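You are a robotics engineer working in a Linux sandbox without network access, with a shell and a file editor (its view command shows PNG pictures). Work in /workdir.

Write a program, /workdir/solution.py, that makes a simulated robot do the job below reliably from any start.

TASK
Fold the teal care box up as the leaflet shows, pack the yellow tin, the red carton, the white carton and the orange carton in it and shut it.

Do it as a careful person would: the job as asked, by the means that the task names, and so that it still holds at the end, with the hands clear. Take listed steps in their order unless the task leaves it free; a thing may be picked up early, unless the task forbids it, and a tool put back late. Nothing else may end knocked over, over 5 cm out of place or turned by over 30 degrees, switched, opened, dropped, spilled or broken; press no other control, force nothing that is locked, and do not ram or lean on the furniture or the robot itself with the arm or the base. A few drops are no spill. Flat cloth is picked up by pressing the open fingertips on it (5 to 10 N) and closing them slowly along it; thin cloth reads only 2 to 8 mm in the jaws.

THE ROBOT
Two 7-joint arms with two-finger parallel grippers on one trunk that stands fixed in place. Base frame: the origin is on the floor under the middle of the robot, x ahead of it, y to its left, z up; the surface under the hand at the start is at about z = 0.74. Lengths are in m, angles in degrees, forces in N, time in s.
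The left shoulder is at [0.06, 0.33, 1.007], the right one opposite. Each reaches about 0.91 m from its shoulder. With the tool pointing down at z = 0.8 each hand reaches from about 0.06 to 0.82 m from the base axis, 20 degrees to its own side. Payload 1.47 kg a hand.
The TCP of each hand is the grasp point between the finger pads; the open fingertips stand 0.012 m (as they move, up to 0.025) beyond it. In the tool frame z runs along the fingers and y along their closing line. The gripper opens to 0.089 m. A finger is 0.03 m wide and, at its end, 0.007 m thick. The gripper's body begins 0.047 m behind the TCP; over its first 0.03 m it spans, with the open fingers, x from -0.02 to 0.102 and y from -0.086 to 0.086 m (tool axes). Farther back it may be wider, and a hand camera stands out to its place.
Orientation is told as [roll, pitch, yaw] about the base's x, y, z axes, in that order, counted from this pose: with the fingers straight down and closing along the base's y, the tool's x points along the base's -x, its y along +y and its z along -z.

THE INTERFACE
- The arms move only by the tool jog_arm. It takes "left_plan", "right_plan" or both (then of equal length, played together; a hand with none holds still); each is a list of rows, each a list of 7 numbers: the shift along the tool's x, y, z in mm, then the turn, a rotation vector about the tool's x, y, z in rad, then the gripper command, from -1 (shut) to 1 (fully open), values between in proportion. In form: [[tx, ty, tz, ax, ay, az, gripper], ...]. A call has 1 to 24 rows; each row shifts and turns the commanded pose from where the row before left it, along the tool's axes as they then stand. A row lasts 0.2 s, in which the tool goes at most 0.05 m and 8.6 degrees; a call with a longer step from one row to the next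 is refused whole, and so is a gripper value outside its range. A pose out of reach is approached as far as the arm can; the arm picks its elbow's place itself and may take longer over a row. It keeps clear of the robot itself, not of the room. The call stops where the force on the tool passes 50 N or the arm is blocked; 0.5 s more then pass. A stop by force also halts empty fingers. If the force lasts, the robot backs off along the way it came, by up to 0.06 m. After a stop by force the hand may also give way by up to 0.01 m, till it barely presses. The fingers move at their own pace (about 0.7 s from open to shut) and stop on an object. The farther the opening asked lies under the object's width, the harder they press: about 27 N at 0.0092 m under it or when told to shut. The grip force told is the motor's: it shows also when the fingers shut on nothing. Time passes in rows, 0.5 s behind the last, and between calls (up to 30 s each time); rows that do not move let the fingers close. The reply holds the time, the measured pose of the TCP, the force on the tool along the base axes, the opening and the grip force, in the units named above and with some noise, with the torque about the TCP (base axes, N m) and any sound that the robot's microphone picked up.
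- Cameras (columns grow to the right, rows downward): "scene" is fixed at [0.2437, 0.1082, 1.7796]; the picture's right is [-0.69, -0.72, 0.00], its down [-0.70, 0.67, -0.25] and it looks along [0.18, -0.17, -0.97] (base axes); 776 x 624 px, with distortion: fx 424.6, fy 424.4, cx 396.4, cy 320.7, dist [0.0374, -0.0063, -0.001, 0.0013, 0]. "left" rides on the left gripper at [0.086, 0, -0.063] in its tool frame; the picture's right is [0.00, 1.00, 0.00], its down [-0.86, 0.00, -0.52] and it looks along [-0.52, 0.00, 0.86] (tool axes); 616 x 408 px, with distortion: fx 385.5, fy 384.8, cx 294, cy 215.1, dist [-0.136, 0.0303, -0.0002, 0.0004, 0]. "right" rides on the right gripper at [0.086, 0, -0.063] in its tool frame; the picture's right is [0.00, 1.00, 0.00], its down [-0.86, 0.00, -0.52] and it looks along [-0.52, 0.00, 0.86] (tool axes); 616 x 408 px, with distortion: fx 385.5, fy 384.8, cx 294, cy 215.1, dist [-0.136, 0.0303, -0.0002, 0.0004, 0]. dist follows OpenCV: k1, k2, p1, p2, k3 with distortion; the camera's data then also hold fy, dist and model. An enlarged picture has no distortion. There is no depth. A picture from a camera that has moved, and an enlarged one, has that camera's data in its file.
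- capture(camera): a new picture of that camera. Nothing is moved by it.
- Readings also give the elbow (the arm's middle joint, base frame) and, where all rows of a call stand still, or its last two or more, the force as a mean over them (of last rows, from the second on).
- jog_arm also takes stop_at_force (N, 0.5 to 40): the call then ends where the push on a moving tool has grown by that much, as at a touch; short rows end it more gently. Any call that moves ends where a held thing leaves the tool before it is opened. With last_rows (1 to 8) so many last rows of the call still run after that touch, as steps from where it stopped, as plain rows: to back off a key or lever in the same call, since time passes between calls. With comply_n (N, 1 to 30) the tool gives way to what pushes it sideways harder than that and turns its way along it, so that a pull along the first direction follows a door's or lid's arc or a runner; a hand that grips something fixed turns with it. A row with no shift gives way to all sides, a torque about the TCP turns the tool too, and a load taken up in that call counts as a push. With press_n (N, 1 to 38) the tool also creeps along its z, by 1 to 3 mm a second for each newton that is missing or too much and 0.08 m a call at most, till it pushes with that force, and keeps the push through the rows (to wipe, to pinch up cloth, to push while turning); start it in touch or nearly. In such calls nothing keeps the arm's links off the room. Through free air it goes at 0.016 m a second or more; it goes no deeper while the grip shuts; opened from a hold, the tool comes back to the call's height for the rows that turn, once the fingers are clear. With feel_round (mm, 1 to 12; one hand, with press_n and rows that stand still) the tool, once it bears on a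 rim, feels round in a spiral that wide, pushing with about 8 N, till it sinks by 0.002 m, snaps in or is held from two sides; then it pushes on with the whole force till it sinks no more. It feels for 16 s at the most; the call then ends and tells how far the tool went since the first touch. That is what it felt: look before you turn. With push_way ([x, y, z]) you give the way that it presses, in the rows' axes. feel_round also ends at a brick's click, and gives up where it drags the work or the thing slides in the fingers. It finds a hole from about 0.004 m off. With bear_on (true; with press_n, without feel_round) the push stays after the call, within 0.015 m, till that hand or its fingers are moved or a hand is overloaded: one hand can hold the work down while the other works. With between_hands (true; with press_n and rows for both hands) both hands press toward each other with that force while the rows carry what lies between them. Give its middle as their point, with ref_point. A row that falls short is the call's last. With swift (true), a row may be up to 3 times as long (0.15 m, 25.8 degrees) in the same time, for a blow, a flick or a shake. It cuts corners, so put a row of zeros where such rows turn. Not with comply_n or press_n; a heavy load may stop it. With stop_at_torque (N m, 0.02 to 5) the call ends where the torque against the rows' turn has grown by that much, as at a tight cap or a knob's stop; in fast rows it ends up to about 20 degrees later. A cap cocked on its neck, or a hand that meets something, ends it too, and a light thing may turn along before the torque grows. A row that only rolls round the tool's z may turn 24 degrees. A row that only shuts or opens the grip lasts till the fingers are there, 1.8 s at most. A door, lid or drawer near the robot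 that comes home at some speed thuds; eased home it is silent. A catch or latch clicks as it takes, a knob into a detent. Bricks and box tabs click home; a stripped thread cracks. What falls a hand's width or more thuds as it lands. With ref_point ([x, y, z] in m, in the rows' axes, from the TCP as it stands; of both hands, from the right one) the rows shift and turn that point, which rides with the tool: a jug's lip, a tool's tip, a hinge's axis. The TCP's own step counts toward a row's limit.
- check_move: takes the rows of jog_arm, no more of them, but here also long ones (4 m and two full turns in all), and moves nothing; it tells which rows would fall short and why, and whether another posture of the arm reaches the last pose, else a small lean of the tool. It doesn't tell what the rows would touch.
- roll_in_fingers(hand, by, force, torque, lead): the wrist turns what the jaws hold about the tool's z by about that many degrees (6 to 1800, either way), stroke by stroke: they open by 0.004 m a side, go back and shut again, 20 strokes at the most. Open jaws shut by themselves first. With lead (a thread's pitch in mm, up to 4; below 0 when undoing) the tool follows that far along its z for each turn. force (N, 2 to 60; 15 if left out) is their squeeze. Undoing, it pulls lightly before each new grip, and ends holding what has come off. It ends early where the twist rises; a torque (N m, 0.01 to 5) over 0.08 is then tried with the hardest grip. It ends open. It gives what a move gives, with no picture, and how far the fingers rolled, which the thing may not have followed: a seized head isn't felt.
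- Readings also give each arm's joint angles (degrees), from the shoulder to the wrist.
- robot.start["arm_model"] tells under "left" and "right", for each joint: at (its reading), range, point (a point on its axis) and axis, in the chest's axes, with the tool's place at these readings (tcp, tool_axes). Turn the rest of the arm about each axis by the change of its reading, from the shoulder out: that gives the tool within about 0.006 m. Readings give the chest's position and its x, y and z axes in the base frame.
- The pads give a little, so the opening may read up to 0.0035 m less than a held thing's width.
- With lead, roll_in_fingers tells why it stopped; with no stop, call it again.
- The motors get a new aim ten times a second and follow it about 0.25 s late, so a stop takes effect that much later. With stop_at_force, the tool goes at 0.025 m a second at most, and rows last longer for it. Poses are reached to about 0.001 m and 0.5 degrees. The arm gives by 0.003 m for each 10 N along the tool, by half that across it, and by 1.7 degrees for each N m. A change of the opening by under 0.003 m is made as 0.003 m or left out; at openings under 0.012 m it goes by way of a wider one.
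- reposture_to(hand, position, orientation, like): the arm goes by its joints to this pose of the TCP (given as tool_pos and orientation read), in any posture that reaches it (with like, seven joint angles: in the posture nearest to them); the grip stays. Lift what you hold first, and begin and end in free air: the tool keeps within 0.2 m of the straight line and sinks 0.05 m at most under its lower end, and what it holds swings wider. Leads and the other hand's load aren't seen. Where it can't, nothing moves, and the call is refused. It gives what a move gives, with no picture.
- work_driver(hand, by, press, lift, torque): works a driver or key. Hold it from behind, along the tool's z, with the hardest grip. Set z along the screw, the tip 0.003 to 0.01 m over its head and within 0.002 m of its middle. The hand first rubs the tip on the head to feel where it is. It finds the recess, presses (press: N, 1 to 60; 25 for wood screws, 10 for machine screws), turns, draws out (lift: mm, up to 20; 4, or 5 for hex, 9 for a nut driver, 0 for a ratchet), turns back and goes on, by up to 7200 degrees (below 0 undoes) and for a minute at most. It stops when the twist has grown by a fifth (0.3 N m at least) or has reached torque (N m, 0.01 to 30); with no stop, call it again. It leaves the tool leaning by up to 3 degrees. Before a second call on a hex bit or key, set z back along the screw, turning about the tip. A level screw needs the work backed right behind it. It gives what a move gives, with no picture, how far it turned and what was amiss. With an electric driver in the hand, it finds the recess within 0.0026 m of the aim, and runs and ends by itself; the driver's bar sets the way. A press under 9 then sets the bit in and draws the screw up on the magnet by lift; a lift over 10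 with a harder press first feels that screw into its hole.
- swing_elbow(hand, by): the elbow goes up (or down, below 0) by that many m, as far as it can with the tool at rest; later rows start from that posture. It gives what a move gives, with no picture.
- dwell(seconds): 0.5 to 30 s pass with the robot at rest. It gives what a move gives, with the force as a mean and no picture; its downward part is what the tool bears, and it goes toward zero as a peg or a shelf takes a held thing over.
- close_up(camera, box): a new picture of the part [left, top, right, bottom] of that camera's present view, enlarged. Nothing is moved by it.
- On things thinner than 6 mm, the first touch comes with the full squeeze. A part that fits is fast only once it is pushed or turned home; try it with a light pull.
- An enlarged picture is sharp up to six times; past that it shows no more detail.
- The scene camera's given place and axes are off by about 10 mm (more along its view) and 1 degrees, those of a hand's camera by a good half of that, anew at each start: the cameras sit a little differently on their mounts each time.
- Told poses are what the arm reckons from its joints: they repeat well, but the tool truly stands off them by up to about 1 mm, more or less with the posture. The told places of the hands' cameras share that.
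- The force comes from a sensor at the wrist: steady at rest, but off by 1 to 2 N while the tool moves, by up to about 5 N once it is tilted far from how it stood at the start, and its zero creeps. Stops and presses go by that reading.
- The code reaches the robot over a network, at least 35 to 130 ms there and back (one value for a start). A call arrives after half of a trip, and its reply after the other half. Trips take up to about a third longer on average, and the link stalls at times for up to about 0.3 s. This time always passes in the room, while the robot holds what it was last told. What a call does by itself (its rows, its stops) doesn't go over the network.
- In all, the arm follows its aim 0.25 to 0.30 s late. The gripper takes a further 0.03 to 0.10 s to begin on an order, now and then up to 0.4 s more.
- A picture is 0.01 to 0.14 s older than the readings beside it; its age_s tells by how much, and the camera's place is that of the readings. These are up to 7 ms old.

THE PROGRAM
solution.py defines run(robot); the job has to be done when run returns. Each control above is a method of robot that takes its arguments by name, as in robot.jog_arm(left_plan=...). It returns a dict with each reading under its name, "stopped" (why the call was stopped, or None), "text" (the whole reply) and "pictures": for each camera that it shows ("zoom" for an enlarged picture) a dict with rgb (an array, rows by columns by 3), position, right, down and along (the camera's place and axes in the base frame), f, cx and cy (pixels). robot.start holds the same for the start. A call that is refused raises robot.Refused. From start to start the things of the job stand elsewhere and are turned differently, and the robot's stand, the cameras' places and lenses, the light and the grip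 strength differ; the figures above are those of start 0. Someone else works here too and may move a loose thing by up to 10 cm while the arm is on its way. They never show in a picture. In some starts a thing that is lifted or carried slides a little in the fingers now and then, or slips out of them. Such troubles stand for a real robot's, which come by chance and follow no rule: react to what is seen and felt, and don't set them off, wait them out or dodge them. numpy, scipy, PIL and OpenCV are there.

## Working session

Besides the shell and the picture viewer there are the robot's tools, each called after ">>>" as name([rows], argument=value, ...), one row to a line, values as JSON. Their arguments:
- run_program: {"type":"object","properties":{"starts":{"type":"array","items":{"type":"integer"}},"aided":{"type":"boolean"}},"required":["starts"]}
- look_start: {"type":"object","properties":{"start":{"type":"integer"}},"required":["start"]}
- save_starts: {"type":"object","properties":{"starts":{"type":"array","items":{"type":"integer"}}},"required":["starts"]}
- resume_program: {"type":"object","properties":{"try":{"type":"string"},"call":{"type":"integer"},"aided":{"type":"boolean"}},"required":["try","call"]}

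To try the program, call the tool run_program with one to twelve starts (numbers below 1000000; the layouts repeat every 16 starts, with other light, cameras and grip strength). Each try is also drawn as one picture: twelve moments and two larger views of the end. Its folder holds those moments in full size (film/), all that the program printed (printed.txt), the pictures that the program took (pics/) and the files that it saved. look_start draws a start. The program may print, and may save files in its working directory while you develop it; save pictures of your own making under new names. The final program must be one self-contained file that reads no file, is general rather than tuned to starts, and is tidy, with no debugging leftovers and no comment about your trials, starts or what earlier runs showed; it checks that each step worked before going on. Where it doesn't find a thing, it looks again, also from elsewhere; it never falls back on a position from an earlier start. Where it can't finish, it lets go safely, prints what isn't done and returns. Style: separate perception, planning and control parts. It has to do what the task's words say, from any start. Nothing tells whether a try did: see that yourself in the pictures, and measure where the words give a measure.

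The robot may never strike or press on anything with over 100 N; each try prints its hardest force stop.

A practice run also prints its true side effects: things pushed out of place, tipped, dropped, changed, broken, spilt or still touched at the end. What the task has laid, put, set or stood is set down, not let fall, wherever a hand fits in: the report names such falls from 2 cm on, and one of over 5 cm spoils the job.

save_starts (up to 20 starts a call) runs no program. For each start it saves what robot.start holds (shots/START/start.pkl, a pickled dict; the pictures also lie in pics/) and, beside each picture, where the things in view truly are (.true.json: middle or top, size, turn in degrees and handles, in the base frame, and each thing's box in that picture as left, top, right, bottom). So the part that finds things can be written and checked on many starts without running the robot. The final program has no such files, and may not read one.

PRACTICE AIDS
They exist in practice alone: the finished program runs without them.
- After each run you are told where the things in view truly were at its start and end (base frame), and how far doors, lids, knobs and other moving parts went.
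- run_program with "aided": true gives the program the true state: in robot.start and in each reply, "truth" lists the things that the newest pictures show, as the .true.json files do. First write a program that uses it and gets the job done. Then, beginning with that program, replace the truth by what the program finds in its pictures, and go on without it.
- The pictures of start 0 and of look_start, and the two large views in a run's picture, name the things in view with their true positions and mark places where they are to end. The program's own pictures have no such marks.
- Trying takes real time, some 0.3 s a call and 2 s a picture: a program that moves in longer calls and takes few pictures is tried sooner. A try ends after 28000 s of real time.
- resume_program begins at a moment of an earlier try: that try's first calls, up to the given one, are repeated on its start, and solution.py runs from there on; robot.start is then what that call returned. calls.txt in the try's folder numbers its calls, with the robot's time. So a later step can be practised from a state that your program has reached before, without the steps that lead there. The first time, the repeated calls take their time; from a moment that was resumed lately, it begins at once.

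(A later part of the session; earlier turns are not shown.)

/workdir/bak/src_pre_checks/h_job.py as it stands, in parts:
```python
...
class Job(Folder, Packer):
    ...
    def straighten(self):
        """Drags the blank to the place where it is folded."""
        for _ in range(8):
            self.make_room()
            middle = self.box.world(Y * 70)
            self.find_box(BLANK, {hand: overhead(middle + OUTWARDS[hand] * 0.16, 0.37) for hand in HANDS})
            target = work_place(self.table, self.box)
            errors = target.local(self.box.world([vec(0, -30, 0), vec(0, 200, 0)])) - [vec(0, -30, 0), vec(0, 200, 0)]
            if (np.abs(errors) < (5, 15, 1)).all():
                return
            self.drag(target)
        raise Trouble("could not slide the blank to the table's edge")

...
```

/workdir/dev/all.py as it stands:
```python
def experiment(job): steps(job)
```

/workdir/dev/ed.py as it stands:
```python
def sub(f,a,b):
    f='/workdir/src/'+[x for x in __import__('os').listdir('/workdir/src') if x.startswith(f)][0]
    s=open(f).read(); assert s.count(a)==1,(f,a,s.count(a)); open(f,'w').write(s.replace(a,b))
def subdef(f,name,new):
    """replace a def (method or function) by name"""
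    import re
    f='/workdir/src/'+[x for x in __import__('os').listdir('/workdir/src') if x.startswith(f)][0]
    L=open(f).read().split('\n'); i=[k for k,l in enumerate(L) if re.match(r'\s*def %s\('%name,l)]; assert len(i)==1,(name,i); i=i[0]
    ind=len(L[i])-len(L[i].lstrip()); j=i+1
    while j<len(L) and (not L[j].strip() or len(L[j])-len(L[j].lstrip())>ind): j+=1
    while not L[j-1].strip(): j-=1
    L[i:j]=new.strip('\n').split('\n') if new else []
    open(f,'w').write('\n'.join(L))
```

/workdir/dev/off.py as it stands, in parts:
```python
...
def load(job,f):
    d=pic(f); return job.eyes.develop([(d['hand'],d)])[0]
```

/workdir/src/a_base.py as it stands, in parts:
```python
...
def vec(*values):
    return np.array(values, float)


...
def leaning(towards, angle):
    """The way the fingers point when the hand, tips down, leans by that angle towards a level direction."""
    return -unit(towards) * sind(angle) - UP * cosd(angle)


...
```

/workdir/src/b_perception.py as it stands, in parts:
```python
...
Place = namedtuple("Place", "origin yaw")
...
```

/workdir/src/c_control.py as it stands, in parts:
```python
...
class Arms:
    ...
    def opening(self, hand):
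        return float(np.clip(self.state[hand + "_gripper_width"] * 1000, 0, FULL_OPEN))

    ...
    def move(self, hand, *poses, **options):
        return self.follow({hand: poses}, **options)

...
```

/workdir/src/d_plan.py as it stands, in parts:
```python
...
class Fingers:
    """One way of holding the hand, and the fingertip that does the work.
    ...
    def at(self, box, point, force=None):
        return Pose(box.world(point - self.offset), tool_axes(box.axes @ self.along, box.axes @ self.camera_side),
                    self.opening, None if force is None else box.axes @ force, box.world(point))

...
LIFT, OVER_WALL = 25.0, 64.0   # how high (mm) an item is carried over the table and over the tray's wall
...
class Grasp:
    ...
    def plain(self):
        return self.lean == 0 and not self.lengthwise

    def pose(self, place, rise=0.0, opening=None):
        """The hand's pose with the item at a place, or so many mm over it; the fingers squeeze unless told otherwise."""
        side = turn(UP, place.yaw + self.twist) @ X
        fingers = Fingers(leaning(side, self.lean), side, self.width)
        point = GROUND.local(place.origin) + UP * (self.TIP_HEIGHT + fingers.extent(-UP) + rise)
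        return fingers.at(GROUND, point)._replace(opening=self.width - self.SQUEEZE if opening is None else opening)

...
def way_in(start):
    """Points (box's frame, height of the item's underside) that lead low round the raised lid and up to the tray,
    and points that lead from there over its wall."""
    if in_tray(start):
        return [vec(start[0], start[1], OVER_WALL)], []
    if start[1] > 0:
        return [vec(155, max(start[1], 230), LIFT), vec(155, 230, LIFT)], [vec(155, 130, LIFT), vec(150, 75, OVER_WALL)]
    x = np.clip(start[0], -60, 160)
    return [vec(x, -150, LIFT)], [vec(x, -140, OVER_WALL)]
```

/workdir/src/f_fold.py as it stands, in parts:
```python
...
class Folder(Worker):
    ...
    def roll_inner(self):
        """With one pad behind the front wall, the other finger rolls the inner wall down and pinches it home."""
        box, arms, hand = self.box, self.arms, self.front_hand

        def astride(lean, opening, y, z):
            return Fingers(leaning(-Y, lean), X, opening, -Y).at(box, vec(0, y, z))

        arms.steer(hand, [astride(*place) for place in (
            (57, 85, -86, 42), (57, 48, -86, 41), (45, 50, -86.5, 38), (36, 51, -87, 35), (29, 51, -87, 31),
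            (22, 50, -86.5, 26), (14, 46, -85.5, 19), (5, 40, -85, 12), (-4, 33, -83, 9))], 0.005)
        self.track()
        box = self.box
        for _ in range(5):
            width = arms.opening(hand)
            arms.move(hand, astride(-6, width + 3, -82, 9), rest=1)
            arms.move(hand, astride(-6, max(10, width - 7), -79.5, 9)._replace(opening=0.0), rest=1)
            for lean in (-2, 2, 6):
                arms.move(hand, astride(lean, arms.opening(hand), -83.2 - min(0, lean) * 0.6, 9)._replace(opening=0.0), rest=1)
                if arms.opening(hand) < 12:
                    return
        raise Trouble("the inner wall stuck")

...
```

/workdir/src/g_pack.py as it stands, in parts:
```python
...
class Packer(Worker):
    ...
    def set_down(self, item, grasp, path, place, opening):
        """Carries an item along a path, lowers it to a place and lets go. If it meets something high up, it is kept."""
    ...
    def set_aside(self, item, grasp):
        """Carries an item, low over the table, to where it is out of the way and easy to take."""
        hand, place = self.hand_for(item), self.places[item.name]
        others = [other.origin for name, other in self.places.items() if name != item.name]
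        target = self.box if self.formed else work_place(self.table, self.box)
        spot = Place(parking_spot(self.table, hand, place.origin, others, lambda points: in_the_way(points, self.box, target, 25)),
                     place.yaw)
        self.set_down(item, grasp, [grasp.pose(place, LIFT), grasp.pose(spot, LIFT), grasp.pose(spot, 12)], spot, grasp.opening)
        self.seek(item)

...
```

```bash
cd /workdir; cp -r src bak/src_070; for s in 32 33 40 42; do echo "#### $s"; dev/lg 070_start$s '== ck|Trace|Trouble|   !' | sed 's/== ck //' | cut -c1-150 | tr '\n' ';' ; echo; done; W=170 dev/lg 070_start40 ' d\[' | tail -32
```

```text
#### 32
s1 call 15 t 17.0;s2 call 81 t 122.3;s3 call 100 t 163.6;s4 call 126 t 230.0;   ! ['heard: click, click'];s5 call 160 t 280.3;s6 call 168 t 300.0;s7 call 195 t 354.6;s8 call 200 t 363.9;s9 call 272 t 474.8;s10 call 300 t 519.0;
#### 33
s1 call 15 t 17.1;s2 call 43 t 65.2;s3 call 60 t 102.7;s4 call 88 t 173.0;   ! ['heard: click, click'];s5 call 121 t 222.4;s6 call 129 t 242.1;s7 call 156 t 297.6;s8 call 161 t 307.9;s9 call 242 t 441.3;   ! ['stopped in row 4 (left hand): the held thing left the tool; the commanded pose is now the measured one'];s10 call 271 t 487.3;
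#### 40
s1 call 15 t 19.6;s2 call 51 t 83.1;s3 call 68 t 120.2;s4 call 94 t 187.0;   ! ['heard: click, click'];s5 call 141 t 254.6;s6 call 149 t 274.6;s7 call 176 t 328.7;s8 call 181 t 340.0;   ! ['stopped in row 7 (left hand): the held thing left the tool; the commanded pose is now the measured one'];   ! ['stopped in row 7 (left hand): the held thing left the tool; the commanded pose is now the measured one'];s9 call 297 t 520.4;   ! ['stopped in row 4 (left hand): the held thing left the tool; the commanded pose is now the measured one'];s10 call 326 t 567.4;
#### 42
s1 call 15 t 17.4;s2 call 51 t 81.0;s3 call 70 t 122.4;s4 call 96 t 191.5;   ! ['heard: click, click'];s5 call 128 t 241.8;s6 call 136 t 262.7;s7 call 163 t 321.2;s8 call 168 t 332.7;s9 call 273 t 500.9;s10 call 303 t 549.2;
62 108s stand_up<fold_upright |F [-52 -10.1 51.2] F[-3.4 0.2 2.3] w89 | ls=98 d[1 0] 0
69 126s fold_ear<fold_ear_pair |F [-88.8 -101.4 18.5] F[-0.3 -0.3 0.3] w61 | lfe=83 d[0 -1] 0
77 144s hold<fold_ears |F [0.3 -37.1 12.5] F[-0.1 0.6 0.3] w0 | d[1 -1] 0
81 157s fold_ear<fold_ear_pair |L [-89 98.6 19] F[0.2 0.5 0.1] w62 | lbe=84 d[0 -1] 0
98 194s prise<crease_roll |F [0.4 -119.9 48.2] F[-1.4 -6.8 4] w89 | iw=17 wt=39 d[1 -1] 0
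100 198s crease_roll<fold_front |F [0.7 -82.9 30.1] F[2 -2.4 2.7] w51 | fw=2 iw=13 lfe=76 wt=117 d[1 0] 0
102 201s raise_front<fold_front |F [0.1 -120.4 24.7] F[-0.1 0.5 0.2] w88 | d[1 -1] 0
114 216s roll_inner<fold_front |F [-0.1 -66.6 7.4] F[-1.1 -5.3 3] w41 | iw=47 d[0 -1] 0
126 233s roll_inner<fold_front |F [0.4 -76 9.5] F[-0.8 -8.7 3.3] w16 | iw=102 lfe=90 rfe=90 wt=70 d[1 0] 0
128 236s roll_inner<fold_front |F [0.2 -77.1 10] F[1.4 -3.1 3.2] w13 | d[0 0] 0
130 238s roll_inner<fold_front |F [-0.5 -79.6 8.3] F[-2 -9.6 2.6] w12 | iw=110 wt=70 d[1 0] 0
142 258s hold<raise_back |L [0.4 215 12.4] F[-0.3 0 0.1] w0 | d[1 -1] 0
145 264s raise_back |F [0 -86.4 38.9] F[-0.6 -7.8 2.3] w0 | d[1 -1] 0 tilt1
146 267s raise_back |F [-0.2 112.3 169.7] F[0.7 0.7 6.9] w0 | bw=89 d[0 79] 0 tilt89
147 272s raise_back |F [-1.2 146.1 59.6] F[-0.2 0.6 -0.1] w0 | bw=29 lbe=88 rbe=88 d[1 9] 0 tilt29
152 283s meet_edge<prise |L [102 211.9 6.6] F[0.2 0 0.2] w89 | d[1 10] 0 tilt29
155 287s prise<stand_up |L [82.5 212.4 32.6] F[11 0 4.7] w89 | rw=44 d[1 10] 1 tilt29
158 295s press_over<fold_upright |L [62.3 212.2 8.8] F[1.8 -0.5 2.5] w0 | rw=171 d[1 9] 1 tilt29
169 317s meet_edge<prise |L [-0.3 290.5 7.1] F[-0.1 0.1 -0.1] w89 | d[0 9] 0 tilt29
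180 338s lower_tray |L [0.4 180.9 97] F[-0.1 0.3 -0.4] w0 |F [-0.1 -17.7 6.1] F[-0.1 0.2 0.3] w0 | d[0 -2] 0
185 350s look<take |L [19.5 553.4 127.5] F[-0.2 0.2 0] w89 | d[0 -1] 0
208 384s carry<set_down |L [19 552.7 19.8] F[-0.5 -0.1 -0.6] w42 | lid=-2 flap=47 d[12 12] 10 red[1 -0 23]
218 398s park<take |F [9.2 -190.9 282.8] F[-0.5 -0.3 0.5] w89 | d[0 -1] 0
283 501s look<take |F [60.8 -313.1 126.2] F[0.3 -0.2 0.2] w88 | d[-2 -1] 0
298 523s hold_tray<shut |F [-0.5 -70.5 62.9] F[-0.1 0.8 0] w0 | d[-1 -1] 0
304 536s shut_lid<shut |F [-0.4 -124.9 105] F[-0.2 0.7 0.2] w0 | lbe=90 rbe=90 d[-2 -3] 0
306 539s shut_lid<shut |F [0.1 -81.5 131] F[-0.2 0.7 0.2] w0 | d[-1 -3] 0
307 541s shut_lid<shut |F [-1.3 -85.7 97.8] F[0.2 -0.1 1.2] w0 | lid=67 flap=58 d[-2 -3] 0
308 543s shut_lid<shut |L [0 63.4 64.3] F[-0.5 0 -0.3] w70 | d[-2 -2] 0
310 546s shut_lid<shut |L [-0.5 52.8 65] F[-0.8 5 -0.9] w71 |F [-1 -66.6 83.9] F[0.6 -4.2 1.8] w0 | bw=88 lid=70 flap=101 d[-1 -1] 0
312 550s shut_lid<shut |L [0 48.2 54.2] F[-2.1 3 5.3] w71 |F [-2.6 -75.4 59.6] F[-0.3 -0.1 -0.5] w0 | bw=89 flap=96 d[-2 -2] 0
313 551s shut_lid<shut! |L [-0.4 48.7 51.4] F[-0.4 0.7 0] w70 |F [-2.2 -84.8 60.2] F[0 0.9 0.2] w0 | bw=87 lid=84 flap=92 d[-2 -4] 0
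```

View /workdir/runs/070_start40/film.png

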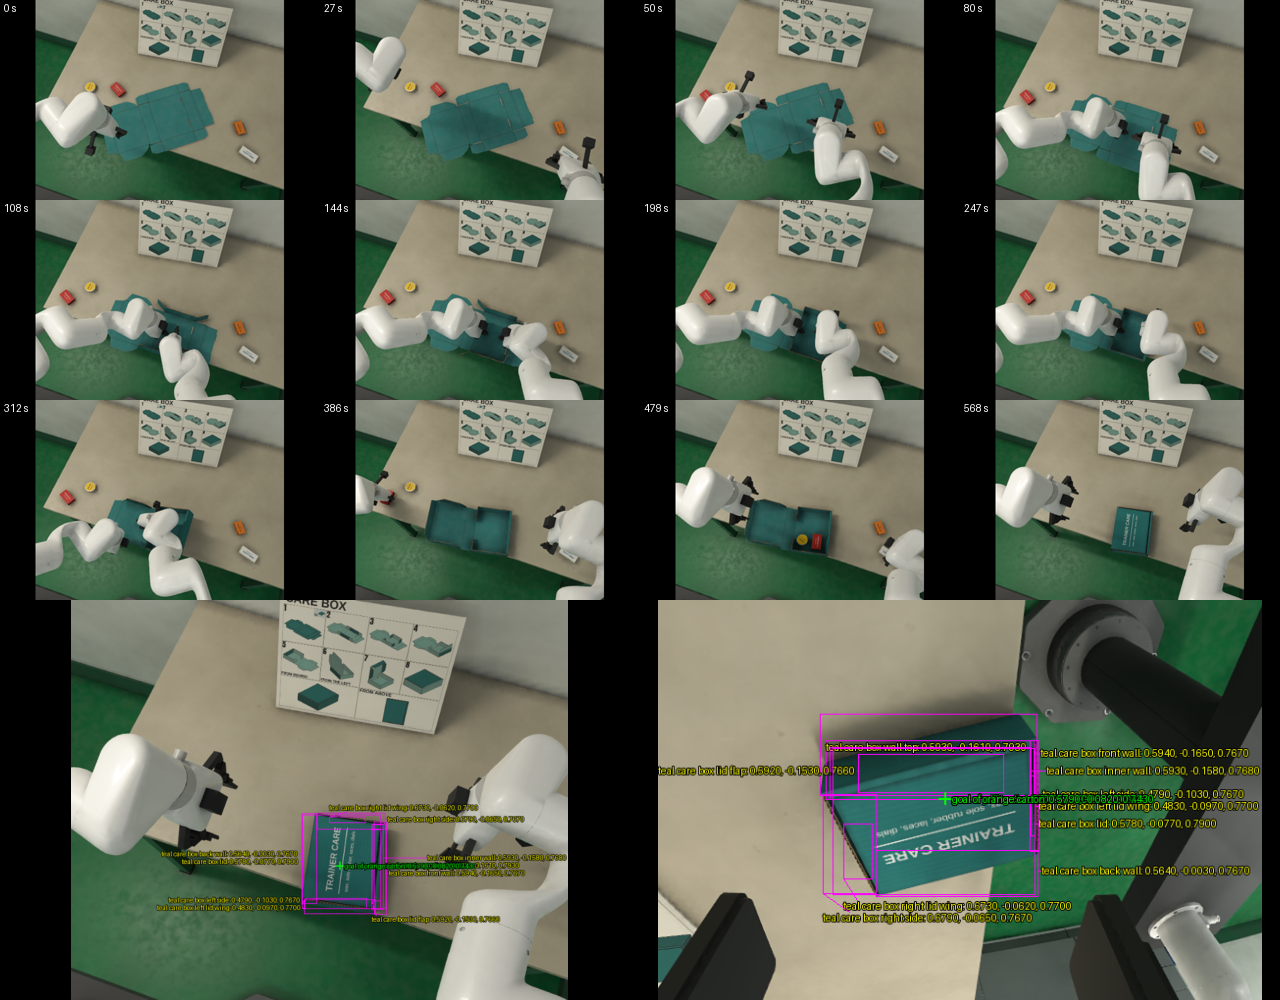

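```bash
cd /workdir && W=150 dev/lg 070_start40 '^(1[89][0-9]|2[0-5][0-9]) |   !' | sed -n '3,75p' | grep -v 'look<\|park<'
```

```text
181 340s lower_tray |L [-0.5 178.4 174.9] F[-0.3 0.2 0] w0 |F [-0.3 -18 79.7] F[-0.1 0.1 0.1] w0 |
187 352s take<pack |L [19.5 553.3 33.2] F[-0.3 0.4 -0.3] w68 | red[0 1 42]
188 354s feel<take |L [19.7 552.6 10.6] F[-0.6 0.3 -0.1] w68 | red[1 0 20]
189 355s take<pack |L [19.7 552.4 6.1] F[-0.4 0.2 0.3] w42 | red[1 0 20]
190 360s carry<put_in |L [155.6 228.8 30.8] F[-0.4 -0.1 -0.6] w42 | red[1 0 20]
192 362s untwist<look |F [1 -189.7 283] F[0 0.3 0.1] w89 |
193 363s reposture<untwist |F [1 -191 283.2] F[-0.1 0.2 0] w89 |
196 365s carry<set_down! |L [155.2 85.2 66.9] F[-0.4 -0.2 -0.4] w30 |
   ! ['stopped in row 7 (left hand): the held thing left the tool; the commanded pose is now the measured one']
197 366s release<lose_hold |L [155 85.2 69.2] F[-0.4 0 -0.1] w49 |
198 367s release<lose_hold |L [154.4 85.4 76.8] F[-0.4 0 -0.4] w49 |
205 376s take<pack |L [155.4 144.9 36.4] F[-0.2 -0.1 -0.7] w68 | red[-4 -0 46]
206 379s feel<take |L [155.8 145 14.3] F[-0.3 0 -0.1] w68 | red[1 -0 24]
207 380s take<pack |L [156.6 145 8.7] F[-0.1 0 -0.1] w42 | red[1 -0 23]
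208 384s carry<set_down |L [19 552.7 19.8] F[-0.5 -0.1 -0.6] w42 | lid=-2 flap=47 d[12 12] 10 red[1 -0 23]
209 386s feel<set_down! |L [19.5 553.2 8.7] F[-0.2 0 0.4] w42 | red[1 0 23]
210 387s release<lose_hold |L [18.5 553.2 13.4] F[-0.3 -0.1 -0.1] w68 | red[1 0 23]
211 388s release<lose_hold |L [17.5 552.8 74.8] F[-0.6 -0.1 -0.2] w68 |
215 395s untwist<look |L [-43.9 -0.1 214.9] F[-0.1 0.1 -0.3] w89 |
216 396s reposture<untwist |L [-42.1 1.4 214.4] F[-0.2 0.1 -0.1] w89 |
221 403s take<pack |L [103.9 530.3 32.8] F[-0.1 -0.2 -0.1] w69 | red[0 0 42]
222 404s feel<take |L [103.2 530.8 10] F[-0.4 -0.1 -0.2] w68 | red[1 1 19]
223 406s take<pack |L [103.2 530.7 6.5] F[-0.2 -0.2 1.6] w42 | red[1 0 21]
224 409s carry<put_in |L [154.5 229 31.4] F[-0.5 0 -0.6] w42 | red[1 0 20]
228 412s carry<set_down! |L [151.6 77 69.9] F[-0.3 0.3 -0.1] w30 |
   ! ['stopped in row 7 (left hand): the held thing left the tool; the commanded pose is now the measured one']
229 414s release<lose_hold |L [151.5 77 71.9] F[-0.6 0.1 0] w49 |
230 414s release<lose_hold |L [151.6 77 75.8] F[-0.3 0.2 -0.2] w49 |
237 424s take<pack |L [149.5 121.5 34.1] F[-0.3 0.1 -0.3] w69 | red[4 1 43]
238 426s feel<take |L [149.9 121.7 13] F[-0.4 0 0.2] w69 | red[3 1 22]
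239 428s take<pack |L [149.7 121.6 8.1] F[0.9 -0.5 3.5] w42 | red[4 0 22]
240 430s carry<put_in |L [154.5 230.2 30.3] F[-0.4 0 -0.6] w42 | red[5 0 22]
244 435s carry<set_down |L [-48.8 -30.4 69.4] F[-0.5 0.2 -0.4] w42 | red[3 1 22]
245 438s feel<set_down! |L [-48.3 -30.3 11.1] F[-0.2 -0.2 0.3] w42 | red[4 -0 22]
246 440s release<lose_hold |L [-48.3 -30.3 11.9] F[-0.4 0 -0.2] w48 | red[4 -0 22]
247 441s release<lose_hold |L [-48.7 -30.2 75.4] F[-0.4 0.1 -0.3] w48 |
251 448s untwist<look |L [170.4 431.1 127.8] F[-0.1 0 -0.2] w88 |
252 450s reposture<untwist |L [172.3 430.3 126.8] F[-0.5 0 -0.5] w89 |
254 451s take<pack |L [171.4 429.6 33.5] F[-0.1 0 -0.2] w78 | yel[-0 1 40]
255 453s feel<take |L [171.6 429.6 12.8] F[-0.3 0.2 -0.1] w78 | yel[-0 1 19]
256 454s take<pack |L [171.6 429.6 6.5] F[-0.3 0.2 0.1] w52 | yel[0 0 19]
257 457s carry<put_in |L [154.9 229.8 31.4] F[-0.4 0.1 -0.7] w52 | yel[1 -0 19]
   ! ['stopped in row 4 (left hand): the held thing left the tool; the commanded pose is now the measured one']
```

```bash
cd /workdir && W=150 dev/lg 070_start40 'roll|seat|raise_front' | sed 's/<[a-z_]*//'; for s in 32 33 42; do echo $s; W=150 dev/lg 070_start$s 'roll_inner<|seat|prise<cre|crease_roll<' | sed 's/<[a-z_]*//' | tail -14 | head -9; done
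```

```text
98 194s prise |F [0.4 -119.9 48.2] F[-1.4 -6.8 4] w89 | iw=17 wt=39 d[1 -1] 0
99 195s crease_roll |F [0.4 -152.3 6.9] F[0.1 0.4 0.2] w89 | iw=2 wt=14
100 198s crease_roll |F [0.7 -82.9 30.1] F[2 -2.4 2.7] w51 | fw=2 iw=13 lfe=76 wt=117 d[1 0] 0
101 200s crease_roll |F [-0.3 -139.1 57.6] F[0.1 0.2 0.1] w88 | iw=4 lfe=75 wt=58
102 201s raise_front |F [0.1 -120.4 24.7] F[-0.1 0.5 0.2] w88 | d[1 -1] 0
103 203s raise_front |F [0.3 -97.1 24.4] F[-1.9 -5.6 5.7] w89 | fw=0 wt=60
104 205s raise_front |F [0.5 -51.1 67.3] F[0.2 -3.2 4.8] w89 | fw=86 lfe=98 ls=76 rfe=99 rs=75 wt=56
105 207s steer |F [-1.4 -62.6 75.2] F[-1 -2.2 1.5] w87 | wt=52
106 208s steer |F [0 -72.6 61.6] F[-0.7 -1.5 1.8] w49 | fw=88 rfe=98 rs=77 wt=49
107 209s steer |F [0.3 -68.7 55.7] F[0.2 -1.2 0.8] w48 | ls=80 rfe=100 rs=79 wt=59
108 210s steer |F [0 -66.1 50.9] F[0.3 -0.9 1.8] w51 | fw=86 iw=7 ls=83 rs=82 wt=71
109 211s steer |F [-0.2 -65.9 43.1] F[0.4 -1 2.2] w51 | iw=10 lfe=96 ls=87 rfe=98 rs=87 wt=83
110 211s steer |F [0 -62.2 34.7] F[-0.6 -0.2 2.3] w51 | fw=90 lfe=90 ls=90 rfe=92 rs=90 wt=93
111 213s steer |F [0.8 -63.1 27] F[-1.1 0.3 4.7] w47 | iw=22 rfe=90 wt=98
112 214s steer |F [0.6 -64 14] F[0.9 0.7 3.9] w40 | iw=42
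113 215s steer |F [0.6 -69.5 9.2] F[-0.2 -2.8 6.6] w36 | iw=55
114 216s roll_inner |F [-0.1 -66.6 7.4] F[-1.1 -5.3 3] w41 | iw=47 d[0 -1] 0
115 217s roll_inner |F [-0.5 -71 7.6] F[-0.9 -8.8 3] w32 | iw=61 wt=96
116 219s roll_inner |F [-0.2 -70.4 8.9] F[-1.9 -6.4 4.2] w27 | iw=62
117 220s roll_inner |F [-0.3 -71.7 9.6] F[-0.4 -2.7 3.2] w24 | iw=65 wt=95
118 221s roll_inner |F [-0.3 -71.9 10.2] F[-0.8 -2.1 1.3] w24 |
119 223s roll_inner |F [0.1 -71.7 8.7] F[-0.9 -6.1 2.5] w30 | iw=64
120 224s roll_inner |F [0.3 -71.8 9.1] F[-0.2 -4 2.2] w29 | iw=67 wt=92
121 226s roll_inner |F [0.1 -71.5 9.8] F[-0.9 -7.7 4.8] w25 | iw=72 wt=89
122 227s roll_inner |F [0.1 -73.1 10.3] F[-1.1 -5.1 2.6] w22 | iw=77 wt=87
123 228s roll_inner |F [0.2 -74.2 10.8] F[-1.4 -4.6 2.7] w19 | iw=86 wt=81
124 230s roll_inner |F [0.1 -73 8.4] F[-1.6 -5.4 2.8] w27 | iw=76 wt=86
125 232s roll_inner |F [0.2 -74.7 9.2] F[-1.2 -4.9 2.9] w22 | iw=92 lfe=92 rfe=92 wt=75
126 233s roll_inner |F [0.4 -76 9.5] F[-0.8 -8.7 3.3] w16 | iw=102 lfe=90 rfe=90 wt=70 d[1 0] 0
127 234s roll_inner |F [0.1 -76.7 9.8] F[1.1 -3.7 2.1] w14 | iw=104 ls=88 rs=88
128 236s roll_inner |F [0.2 -77.1 10] F[1.4 -3.1 3.2] w13 | d[0 0] 0
129 237s roll_inner |F [-0.8 -77.8 7.2] F[-0.8 -6.9 1.2] w18 | iw=107 wt=69
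130 238s roll_inner |F [-0.5 -79.6 8.3] F[-2 -9.6 2.6] w12 | iw=110 wt=70 d[1 0] 0
131 239s roll_inner |F [-0.4 -78.7 7.8] F[-1.3 -6.1 1.1] w10 |
132 241s seat_tabs |F [-0.4 -78.7 7.6] F[-3.6 -3.6 18.7] w9 | iw=109 wt=71
133 243s seat_tabs |F [-0.4 -78.7 8.2] F[0.1 0.2 0] w36 | iw=101 wt=78
134 244s seat_tabs |F [-0.2 -76.8 67.9] F[0.3 0 0] w0 |
135 245s seat_tabs |F [-0.7 -76.6 66] F[0.2 0.1 0] w0 | wt=79
136 247s seat_tabs |F [0.3 -76.6 53.9] F[1.7 0.4 19.7] w0 | iw=95 wt=84
137 248s seat_tabs |F [-0.4 -76.8 75.1] F[0.2 0.2 0.2] w0 |
32
130 236s prise |F [0.4 -119 47.3] F[0.2 -7.8 3.7] w89 | iw=19 wt=35 d[-1 2] 0
131 238s crease_roll |F [-0.5 -153.7 6.7] F[0.2 0.2 0] w89 | iw=3 wt=11
132 241s crease_roll |F [-0.1 -84.6 29.4] F[1.2 -3 1.6] w51 | fw=2 iw=15 wt=111
133 242s crease_roll |F [-0.5 -142.3 57.4] F[-0.4 0 0] w89 | fw=1 iw=6 wt=54
146 259s roll_inner |F [-1.3 -66.7 6.1] F[-2.8 -2.6 1.6] w39 | iw=53
147 260s roll_inner |F [-1.1 -71.5 6.8] F[-3.1 -10.6 5.2] w24 | fw=91 iw=88 lfe=92 rfe=92 wt=78
148 261s roll_inner |F [-0.9 -76.4 7.6] F[-5.4 -12.6 7.7] w10 | iw=109 lfe=90 rfe=90 wt=71
149 263s seat_tabs |F [-0.6 -76.3 6.6] F[-2.8 2.4 19.1] w10 | iw=102 wt=78 d[0 2] -1
150 264s seat_tabs |F [-0.6 -77.4 6.5] F[0 -0.1 -0.1] w36 | iw=99 wt=80 d[0 1] -1
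33
92 180s prise |F [-2.3 -119.2 48.3] F[-0.1 -7.1 3.6] w89 | fw=2 iw=16 wt=38 d[0 2] 0
93 181s crease_roll |F [-0.9 -152.4 7.5] F[-0.1 -0.1 -0.1] w89 | fw=0 iw=1 wt=13
94 184s crease_roll |F [-0.5 -82.7 31.2] F[1.5 -1.8 2.4] w51 | iw=13 wt=115
95 186s crease_roll |F [-1 -139.7 58.4] F[-0.2 -0.2 -0.3] w88 | iw=3 wt=56
108 203s roll_inner |F [-0.2 -66.4 6.9] F[1.9 -4.4 -0.1] w39 | fw=90 iw=50 wt=97
109 204s roll_inner |F [-0.6 -70.8 8.9] F[0 -11.1 3.5] w28 | iw=71 wt=89 d[1 2] 0 tilt1
110 206s roll_inner |F [-0.7 -74.5 8.8] F[-1.2 -10.3 0.9] w16 | iw=101 wt=71 d[1 2] 0
111 207s roll_inner |F [-1 -77.3 8.7] F[4 -4 -4.3] w10 | iw=109 ls=89 rs=88 d[0 2] 0
112 209s seat_tabs |F [-1.1 -77.4 8.5] F[-1.9 -1.6 15.8] w9 | iw=108 wt=72
42
100 198s prise |F [-0.3 -121.2 48.3] F[0.1 -7.1 3.5] w89 | fw=2 iw=16 wt=37
101 200s crease_roll |F [-0.1 -152.9 6.6] F[0 -0.1 -0.2] w89 | fw=0 iw=1 wt=13
102 203s crease_roll |F [0.5 -83.3 30.3] F[0.7 -2.4 2.3] w51 | iw=12 wt=117
103 205s crease_roll |F [0.2 -141.6 57.9] F[-0.2 -0.2 -0.1] w89 | iw=4 wt=58
116 223s roll_inner |F [0.3 -66.3 7.7] F[-0.6 -4.8 2.9] w41 | fw=90 iw=47
117 225s roll_inner |F [0.2 -72.9 7.7] F[-3.8 -10.7 3.6] w26 | iw=82 lfe=92 rfe=92 wt=81 d[1 0] 0
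118 226s roll_inner |F [0.1 -77.7 8.2] F[1.4 -13 1.6] w10 | iw=110 lfe=90 rfe=90 wt=70
119 228s seat_tabs |F [0.2 -77.5 7.8] F[-2.7 -1 19.1] w9 | iw=107 wt=73 d[1 1] 0
120 230s seat_tabs |F [0.4 -78.3 7.9] F[0 -0.2 -0.2] w36 | iw=99 wt=80 d[1 0] 0
```

```bash
cd /workdir && cat > /tmp/t.py <<'E'
import pickle,glob
for r in ('068_start25','070_start32','070_start33','070_start40','070_start42'):
    L=pickle.load(open(f'/workdir/runs/{r}/log.pkl','rb'))
    print(r,max(max(e[3]['left_grip_force'],0) for e in L),max(e[3]['right_grip_force'] for e in L),[e[0] for e in L if 'heard' in e[3]])
L=pickle.load(open(f'/workdir/runs/070_start40/log.pkl','rb'))
print([(e[0],e[3]['right_grip_force']) for e in L if 112<e[0]<133])
E
python3 /tmp/t.py; cat > dev/x19.py <<'E'
def experiment(job):
    box, arms, hand = job.box, job.arms, job.front_hand
    def astride(lean, opening, y, z):
        return Fingers(leaning(-Y, lean), X, opening, -Y).at(box, vec(0, y, z))
    for _ in range(4):
        width = arms.opening(hand)
        arms.move(hand, astride(-6, width + 3, -82, 9), rest=1)
        arms.move(hand, astride(-6, max(10, width - 7), -79.5, 9)._replace(opening=0.0), rest=1)
        for lean,z in ((-2,10), (2,11), (6,12), (10,13)):
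            arms.move(hand, astride(lean, arms.opening(hand), -83.2 - min(0, lean) * 0.6, z)._replace(opening=0.0), rest=1)
            if arms.opening(hand) < 12:
                return
E
python3 dev/build.py x19.py 070_start40 s4 070_start40 113
```

```text
068_start25 29.1 28.4 [128]
070_start32 28.6 28.8 [150]
070_start33 28.2 28.4 [116]
070_start40 21.4 21.2 [136]
070_start42 28.5 28.3 [120]
[(113, 3.0), (114, 4.8), (115, 18.9), (116, 20.4), (117, 20.2), (118, 18.8), (119, 5.9), (120, 17.8), (121, 18.9), (122, 19.2), (123, 19.9), (124, 9.8), (125, 18.1), (126, 17.4), (127, 12.7), (128, 21.0), (129, 3.3), (130, 20.1), (131, 20.7), (132, 20.8)]
/workdir/runs/070_start40/ck_s4.pkl call 113
```

>>> resume_program(try="070_start40", call=113, aided=true)

```text
start 40: the program ran to its end; ended at 226 s after 9 calls; force stops 0; side effects: care box is still touched; care box front is still touched; care box inner is still touched; picture: runs/071_start40/film.png
truly, at the start (base frame, m): teal care box middle [0.653, -0.052, 0.741], turned 37.0 degrees; yellow tin middle [0.666, 0.373, 0.75], turned -1.0 degrees; teal care box inside top [0.652, -0.05, 0.743], turned 37.0 degrees; red carton middle [0.699, 0.24, 0.75], turned -119.0 degrees; white carton middle [0.593, -0.441, 0.749], turned 72.0 degrees; orange carton middle [0.7, -0.377, 0.75], turned 34.0 degrees; teal care box lid flap middle [0.469, 0.194, 0.741], turned to 0.0 degrees (shut 90.0, open 0.0); teal care box left lid wing middle [0.432, 0.049, 0.741], turned to 0.0 degrees (shut 90.0, open 0.0); teal care box lid middle [0.528, 0.116, 0.741], turned to 0.0 degrees (shut 90.0, open 0.0); teal care box back wall middle [0.588, 0.034, 0.741], turned to -0.0 degrees (shut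 90.0, open 0.0); teal care box left back ear middle [0.487, -0.042, 0.741], turned to 0.0 degrees (shut 90.0, open 0.0); teal care box right lid wing middle [0.619, 0.188, 0.741], turned to 0.0 degrees (shut 90.0, open 0.0); teal care box right back ear middle [0.691, 0.11, 0.741], turned to 0.0 degrees (shut 90.0, open 0.0); teal care box left side middle [0.551, -0.128, 0.741], turned to 0.0 degrees (shut 90.0, open 0.0); teal care box right side middle [0.755, 0.024, 0.741], turned to 0.0 degrees (shut 90.0, open 0.0)
truly, at the end (base frame, m): teal care box middle [0.566, -0.094, 0.741], turned 0.0 degrees; yellow tin middle [0.666, 0.373, 0.75], turned -1.0 degrees; teal care box inside top [0.566, -0.092, 0.743], turned 0.0 degrees; red carton middle [0.581, 0.46, 0.75], turned -119.0 degrees; white carton middle [0.593, -0.441, 0.749], turned 72.0 degrees; orange carton middle [0.7, -0.377, 0.75], turned 34.0 degrees; teal care box inner wall middle [0.567, -0.169, 0.77], turned to 109.8 degrees (shut 90.0, open 0.0); teal care box front wall middle [0.567, -0.175, 0.767], turned to 90.5 degrees (shut 90.0, open 0.0); teal care box wall top middle [0.567, -0.171, 0.794], turned to 70.2 degrees (shut 90.0, open 0.0); teal care box back wall middle [0.566, 0.014, 0.742], turned to 0.4 degrees (shut 90.0, open 0.0); teal care box left front ear middle [0.494, -0.172, 0.768], turned to 90.0 degrees (shut 90.0, open 0.0); teal care box right front ear middle [0.64, -0.171, 0.768], turned to 90.0 degrees (shut 90.0, open 0.0); teal care box left back ear middle [0.492, -0.015, 0.768], turned to 89.4 degrees (shut 90.0, open 0.0); teal care box right back ear middle [0.639, -0.015, 0.768], turned to 89.5 degrees (shut 90.0, open 0.0); teal care box left side middle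 [0.464, -0.094, 0.767], turned to 88.4 degrees (shut 90.0, open 0.0); teal care box right side middle [0.668, -0.093, 0.767], turned to 88.4 degrees (shut 90.0, open 0.0)
truly, parts that move: teal care box lid flap turns from 90 (shut) to 0 (open) degrees: 0 at the start, -0.1 to 0.1 on the way, -0 at the end; teal care box left lid wing turns from 90 (shut) to 0 (open) degrees: 0 at the start, 0 to 0 on the way, -0 at the end; teal care box lid turns from 90 (shut) to 0 (open) degrees: 0 at the start, -0.3 to 0.2 on the way, -0.2 at the end; teal care box back wall turns from 90 (shut) to 0 (open) degrees: -0 at the start, -0.2 to 1.5 on the way, 0.4 at the end; teal care box left back ear turns from 90 (shut) to 0 (open) degrees: 0 at the start, -78.9 to 172 on the way, 89.4 at the end; teal care box right lid wing turns from 90 (shut) to 0 (open) degrees: 0 at the start, 0 to 0.2 on the way, 0.1 at the end; teal care box right back ear turns from 90 (shut) to 0 (open) degrees: 0 at the start, -76.5 to 172 on the way, 89.5 at the end; teal care box left side turns from 90 (shut) to 0 (open) degrees: 0 at the start, 0 to 161.5 on the way, 88.4 at the end
```

```bash
cd /workdir && W=150 dev/lg 071 -30
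```

```text
114 216s  |F [0.1 -65.4 7.1] F[1.3 -3.3 1.7] w41 | fw=90 iw=48 lbe=89 lfe=90 ls=90 rbe=90 rfe=90 rs=90 wt=97 d[1 0] 0
115 217s  |F [-0.1 -69.9 6.7] F[-0.3 -6.6 0.9] w31 | iw=64 wt=94
116 218s  |F [-0.1 -69.7 8.3] F[0 -5.4 0] w26 | iw=70 wt=90
117 220s  |F [-0.2 -71.2 9.7] F[2.1 -2.8 -2.2] w22 | fw=89 iw=76 wt=88
118 221s  |F [-0.3 -72.6 11.5] F[0.8 -2.5 -2.9] w19 | iw=86 wt=81 d[1 0] 0 tilt1
119 222s  |F [-0.5 -73.6 13.4] F[-0.9 -2 -3.2] w17 | bw=2 iw=95 wt=75
120 224s  |F [1.1 -75.2 10.4] F[-1.4 -6.5 3.1] w22 | ls=88 rs=88 wt=74 d[1 0] 0
121 224s  |F [1.5 -78.8 11] F[-2 -9.7 4.8] w13 | fw=90 iw=110 wt=70
122 226s  |F [1.6 -77.6 11.9] F[-1.3 -6.4 2.3] w10 |
```

```bash
cd /workdir && cat > /tmp/e.py <<'E'
exec(open('/workdir/dev/ed.py').read())
sub('f_','''        for _ in range(5):
            width''','''        for _ in range(8):
            width''')
sub('f_','''            for lean in (-2, 2, 6):
                arms.move(hand, astride(lean, arms.opening(hand), -83.2 - min(0, lean) * 0.6, 9)._replace(opening=0.0), rest=1)
                if arms.opening(hand) < 12:''','''            for lean, y, z in ((-2, -82, 10), (2, -83.2, 11), (6, -83.2, 12), (10, -83.2, 13)):
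                arms.move(hand, astride(lean, arms.opening(hand), y, z)._replace(opening=0.0), rest=1)
                if arms.opening(hand) < 12:''')
sub('d_','''        return self.lean == 0 and not self.lengthwise''','''        """Tells if the hand fits into the tray with this grasp."""
        return self.lean in (0, -12) and not self.lengthwise''')
sub('d_','''        return [vec(155, max(start[1], 230), LIFT), vec(155, 230, LIFT)], [''','''        behind = [vec(x, max(start[1], 390), LIFT) for x in (start[0], 155) if start[0] < 125 and start[1] > 230]
        return behind + [vec(155, 230, LIFT)], [''')
sub('g_','''        self.set_down(item, grasp, [grasp.pose(place, LIFT), grasp.pose(spot, LIFT), grasp.pose(spot, 12)], spot, grasp.opening)
''','''        corner = Place(vec(place.origin[0], *spot.origin[1:]), place.yaw)   # leads along the formed box, not across it
        way = [grasp.pose(at, LIFT) for at in (place, corner if self.formed else place, spot)]
        self.set_down(item, grasp, [*way, grasp.pose(spot, 12)], spot, grasp.opening)
''')
E
python3 /tmp/e.py && python3 dev/build.py all.py; for s in 32 33 42; do echo "### $s"; W=140 dev/lg 070_start$s 'take<|feel<|carry<|drag<' | sed 's/<[a-z_]*//' | awk '{print $3}' | uniq -c | awk '{printf "%s%s ",$2,($1>1?"x"$1:"")}'; echo; done; W=170 dev/lg 070_start32 ' d\[' | head -16
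```

```text
### 32
take feel take carry feel! take feel take carry feel! take feel take carry feel! dragx13 take feel take carryx2 feel! take feel take carryx2 feel! take feel take carryx2 feel! take feel take carryx2 feel! 
### 33
take feel take carry feel! dragx4 take feel take carryx2 feel! take feel take carry feel! take feel take carryx2 feel! take feel take carryx2 feel take feel take carryx2 feel! 
### 42
take feel take carry feel dragx9 take feel take carryx2 feel! take feel take carry feel take feel take carryx2 feel! take feel take carryx2 feel! take feel take carryx2 feel 
16 25s park<take |L [82.7 482.6 370.3] F[-0.6 0.1 -0.5] w89 | d[-1 1] 0
54 77s drag<straighten |F [0 -165.3 7.1] F[0.2 0.3 0.1] w0 |L [0 304.2 6.7] F[-0.2 -0.3 0] w0 | d[0 0] 0
56 83s drag<straighten |F [-155 -78.6 3.1] F[5 -1.6 12.6] w0 |L [-20.3 370.7 2.6] F[1.1 -5.4 13.2] w0 | d[-80 63] 12
57 85s drag<straighten |F [-201.1 -50.6 2.7] F[4.8 -2.8 13] w0 |L [-27.5 385.8 2.4] F[1.5 -5.5 13.3] w0 | d[-107 81] 16
59 89s look<find_box |F [-41.3 -90 263.8] F[0.2 0.4 -0.1] w89 |L [-40.1 229.4 264] F[-0.5 -0.3 -0.4] w89 | d[22 -5] -4
64 94s drag<straighten |F [0.5 -165.1 8.6] F[0.1 0 0.3] w0 |L [0.6 304.6 7.6] F[0 -0.5 -0.1] w0 | d[0 0] 0
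66 98s drag<straighten |F [-39.4 -156.1 2.9] F[5.2 -1 11.9] w0 |L [1.8 313.2 2.7] F[-2.8 -4.1 14] w0 | d[-14 8] 3
67 100s drag<straighten |F [-38.6 -155.9 61] F[0 0.1 0] w0 |L [1.8 313 60.4] F[-0.1 -0.6 -0.2] w0 | d[-15 8] 3
68 103s look<find_box |F [-41.5 -90.3 263.5] F[-0.2 0 0] w89 |L [-41.7 230 262.6] F[-0.7 -0.4 -0.3] w89 | d[6 1] -1
71 106s drag<straighten |F [0.3 -164.1 8.3] F[0.3 -0.1 0.2] w0 |L [0 304.5 7.2] F[-0.5 -0.4 0] w0 | d[-1 1] 0
73 110s drag<straighten |F [-14.2 -164.7 3.1] F[5.6 -0.1 11.3] w0 |L [-0.4 303.4 2.4] F[0.7 0.1 12.7] w0 | d[-5 1] 1
74 112s drag<straighten |F [-13.8 -164.8 60.1] F[0.1 0 0.2] w0 |L [-1.1 302.4 60.6] F[-0.2 -0.7 -0.1] w0 | d[-5 0] 1
75 115s look<find_box |F [-41.3 -89.7 263.9] F[-0.1 0 0.2] w89 |L [-41.7 229.7 263.1] F[-1 -0.4 -0.3] w89 | d[2 0] 0
78 120s hold<straighten |L [-0.5 37.6 13.2] F[-0.5 -0.6 -0.1] w0 | d[0 1] 0
85 130s prise<stand_up |F [91.1 -9.8 37.8] F[9.7 -1.6 3.5] w89 | ls=44 d[-2 1] 0
88 136s untwist<press_over |F [104.2 -9.6 128.6] F[0 -0.1 0] w89 | d[-1 2] 0
```

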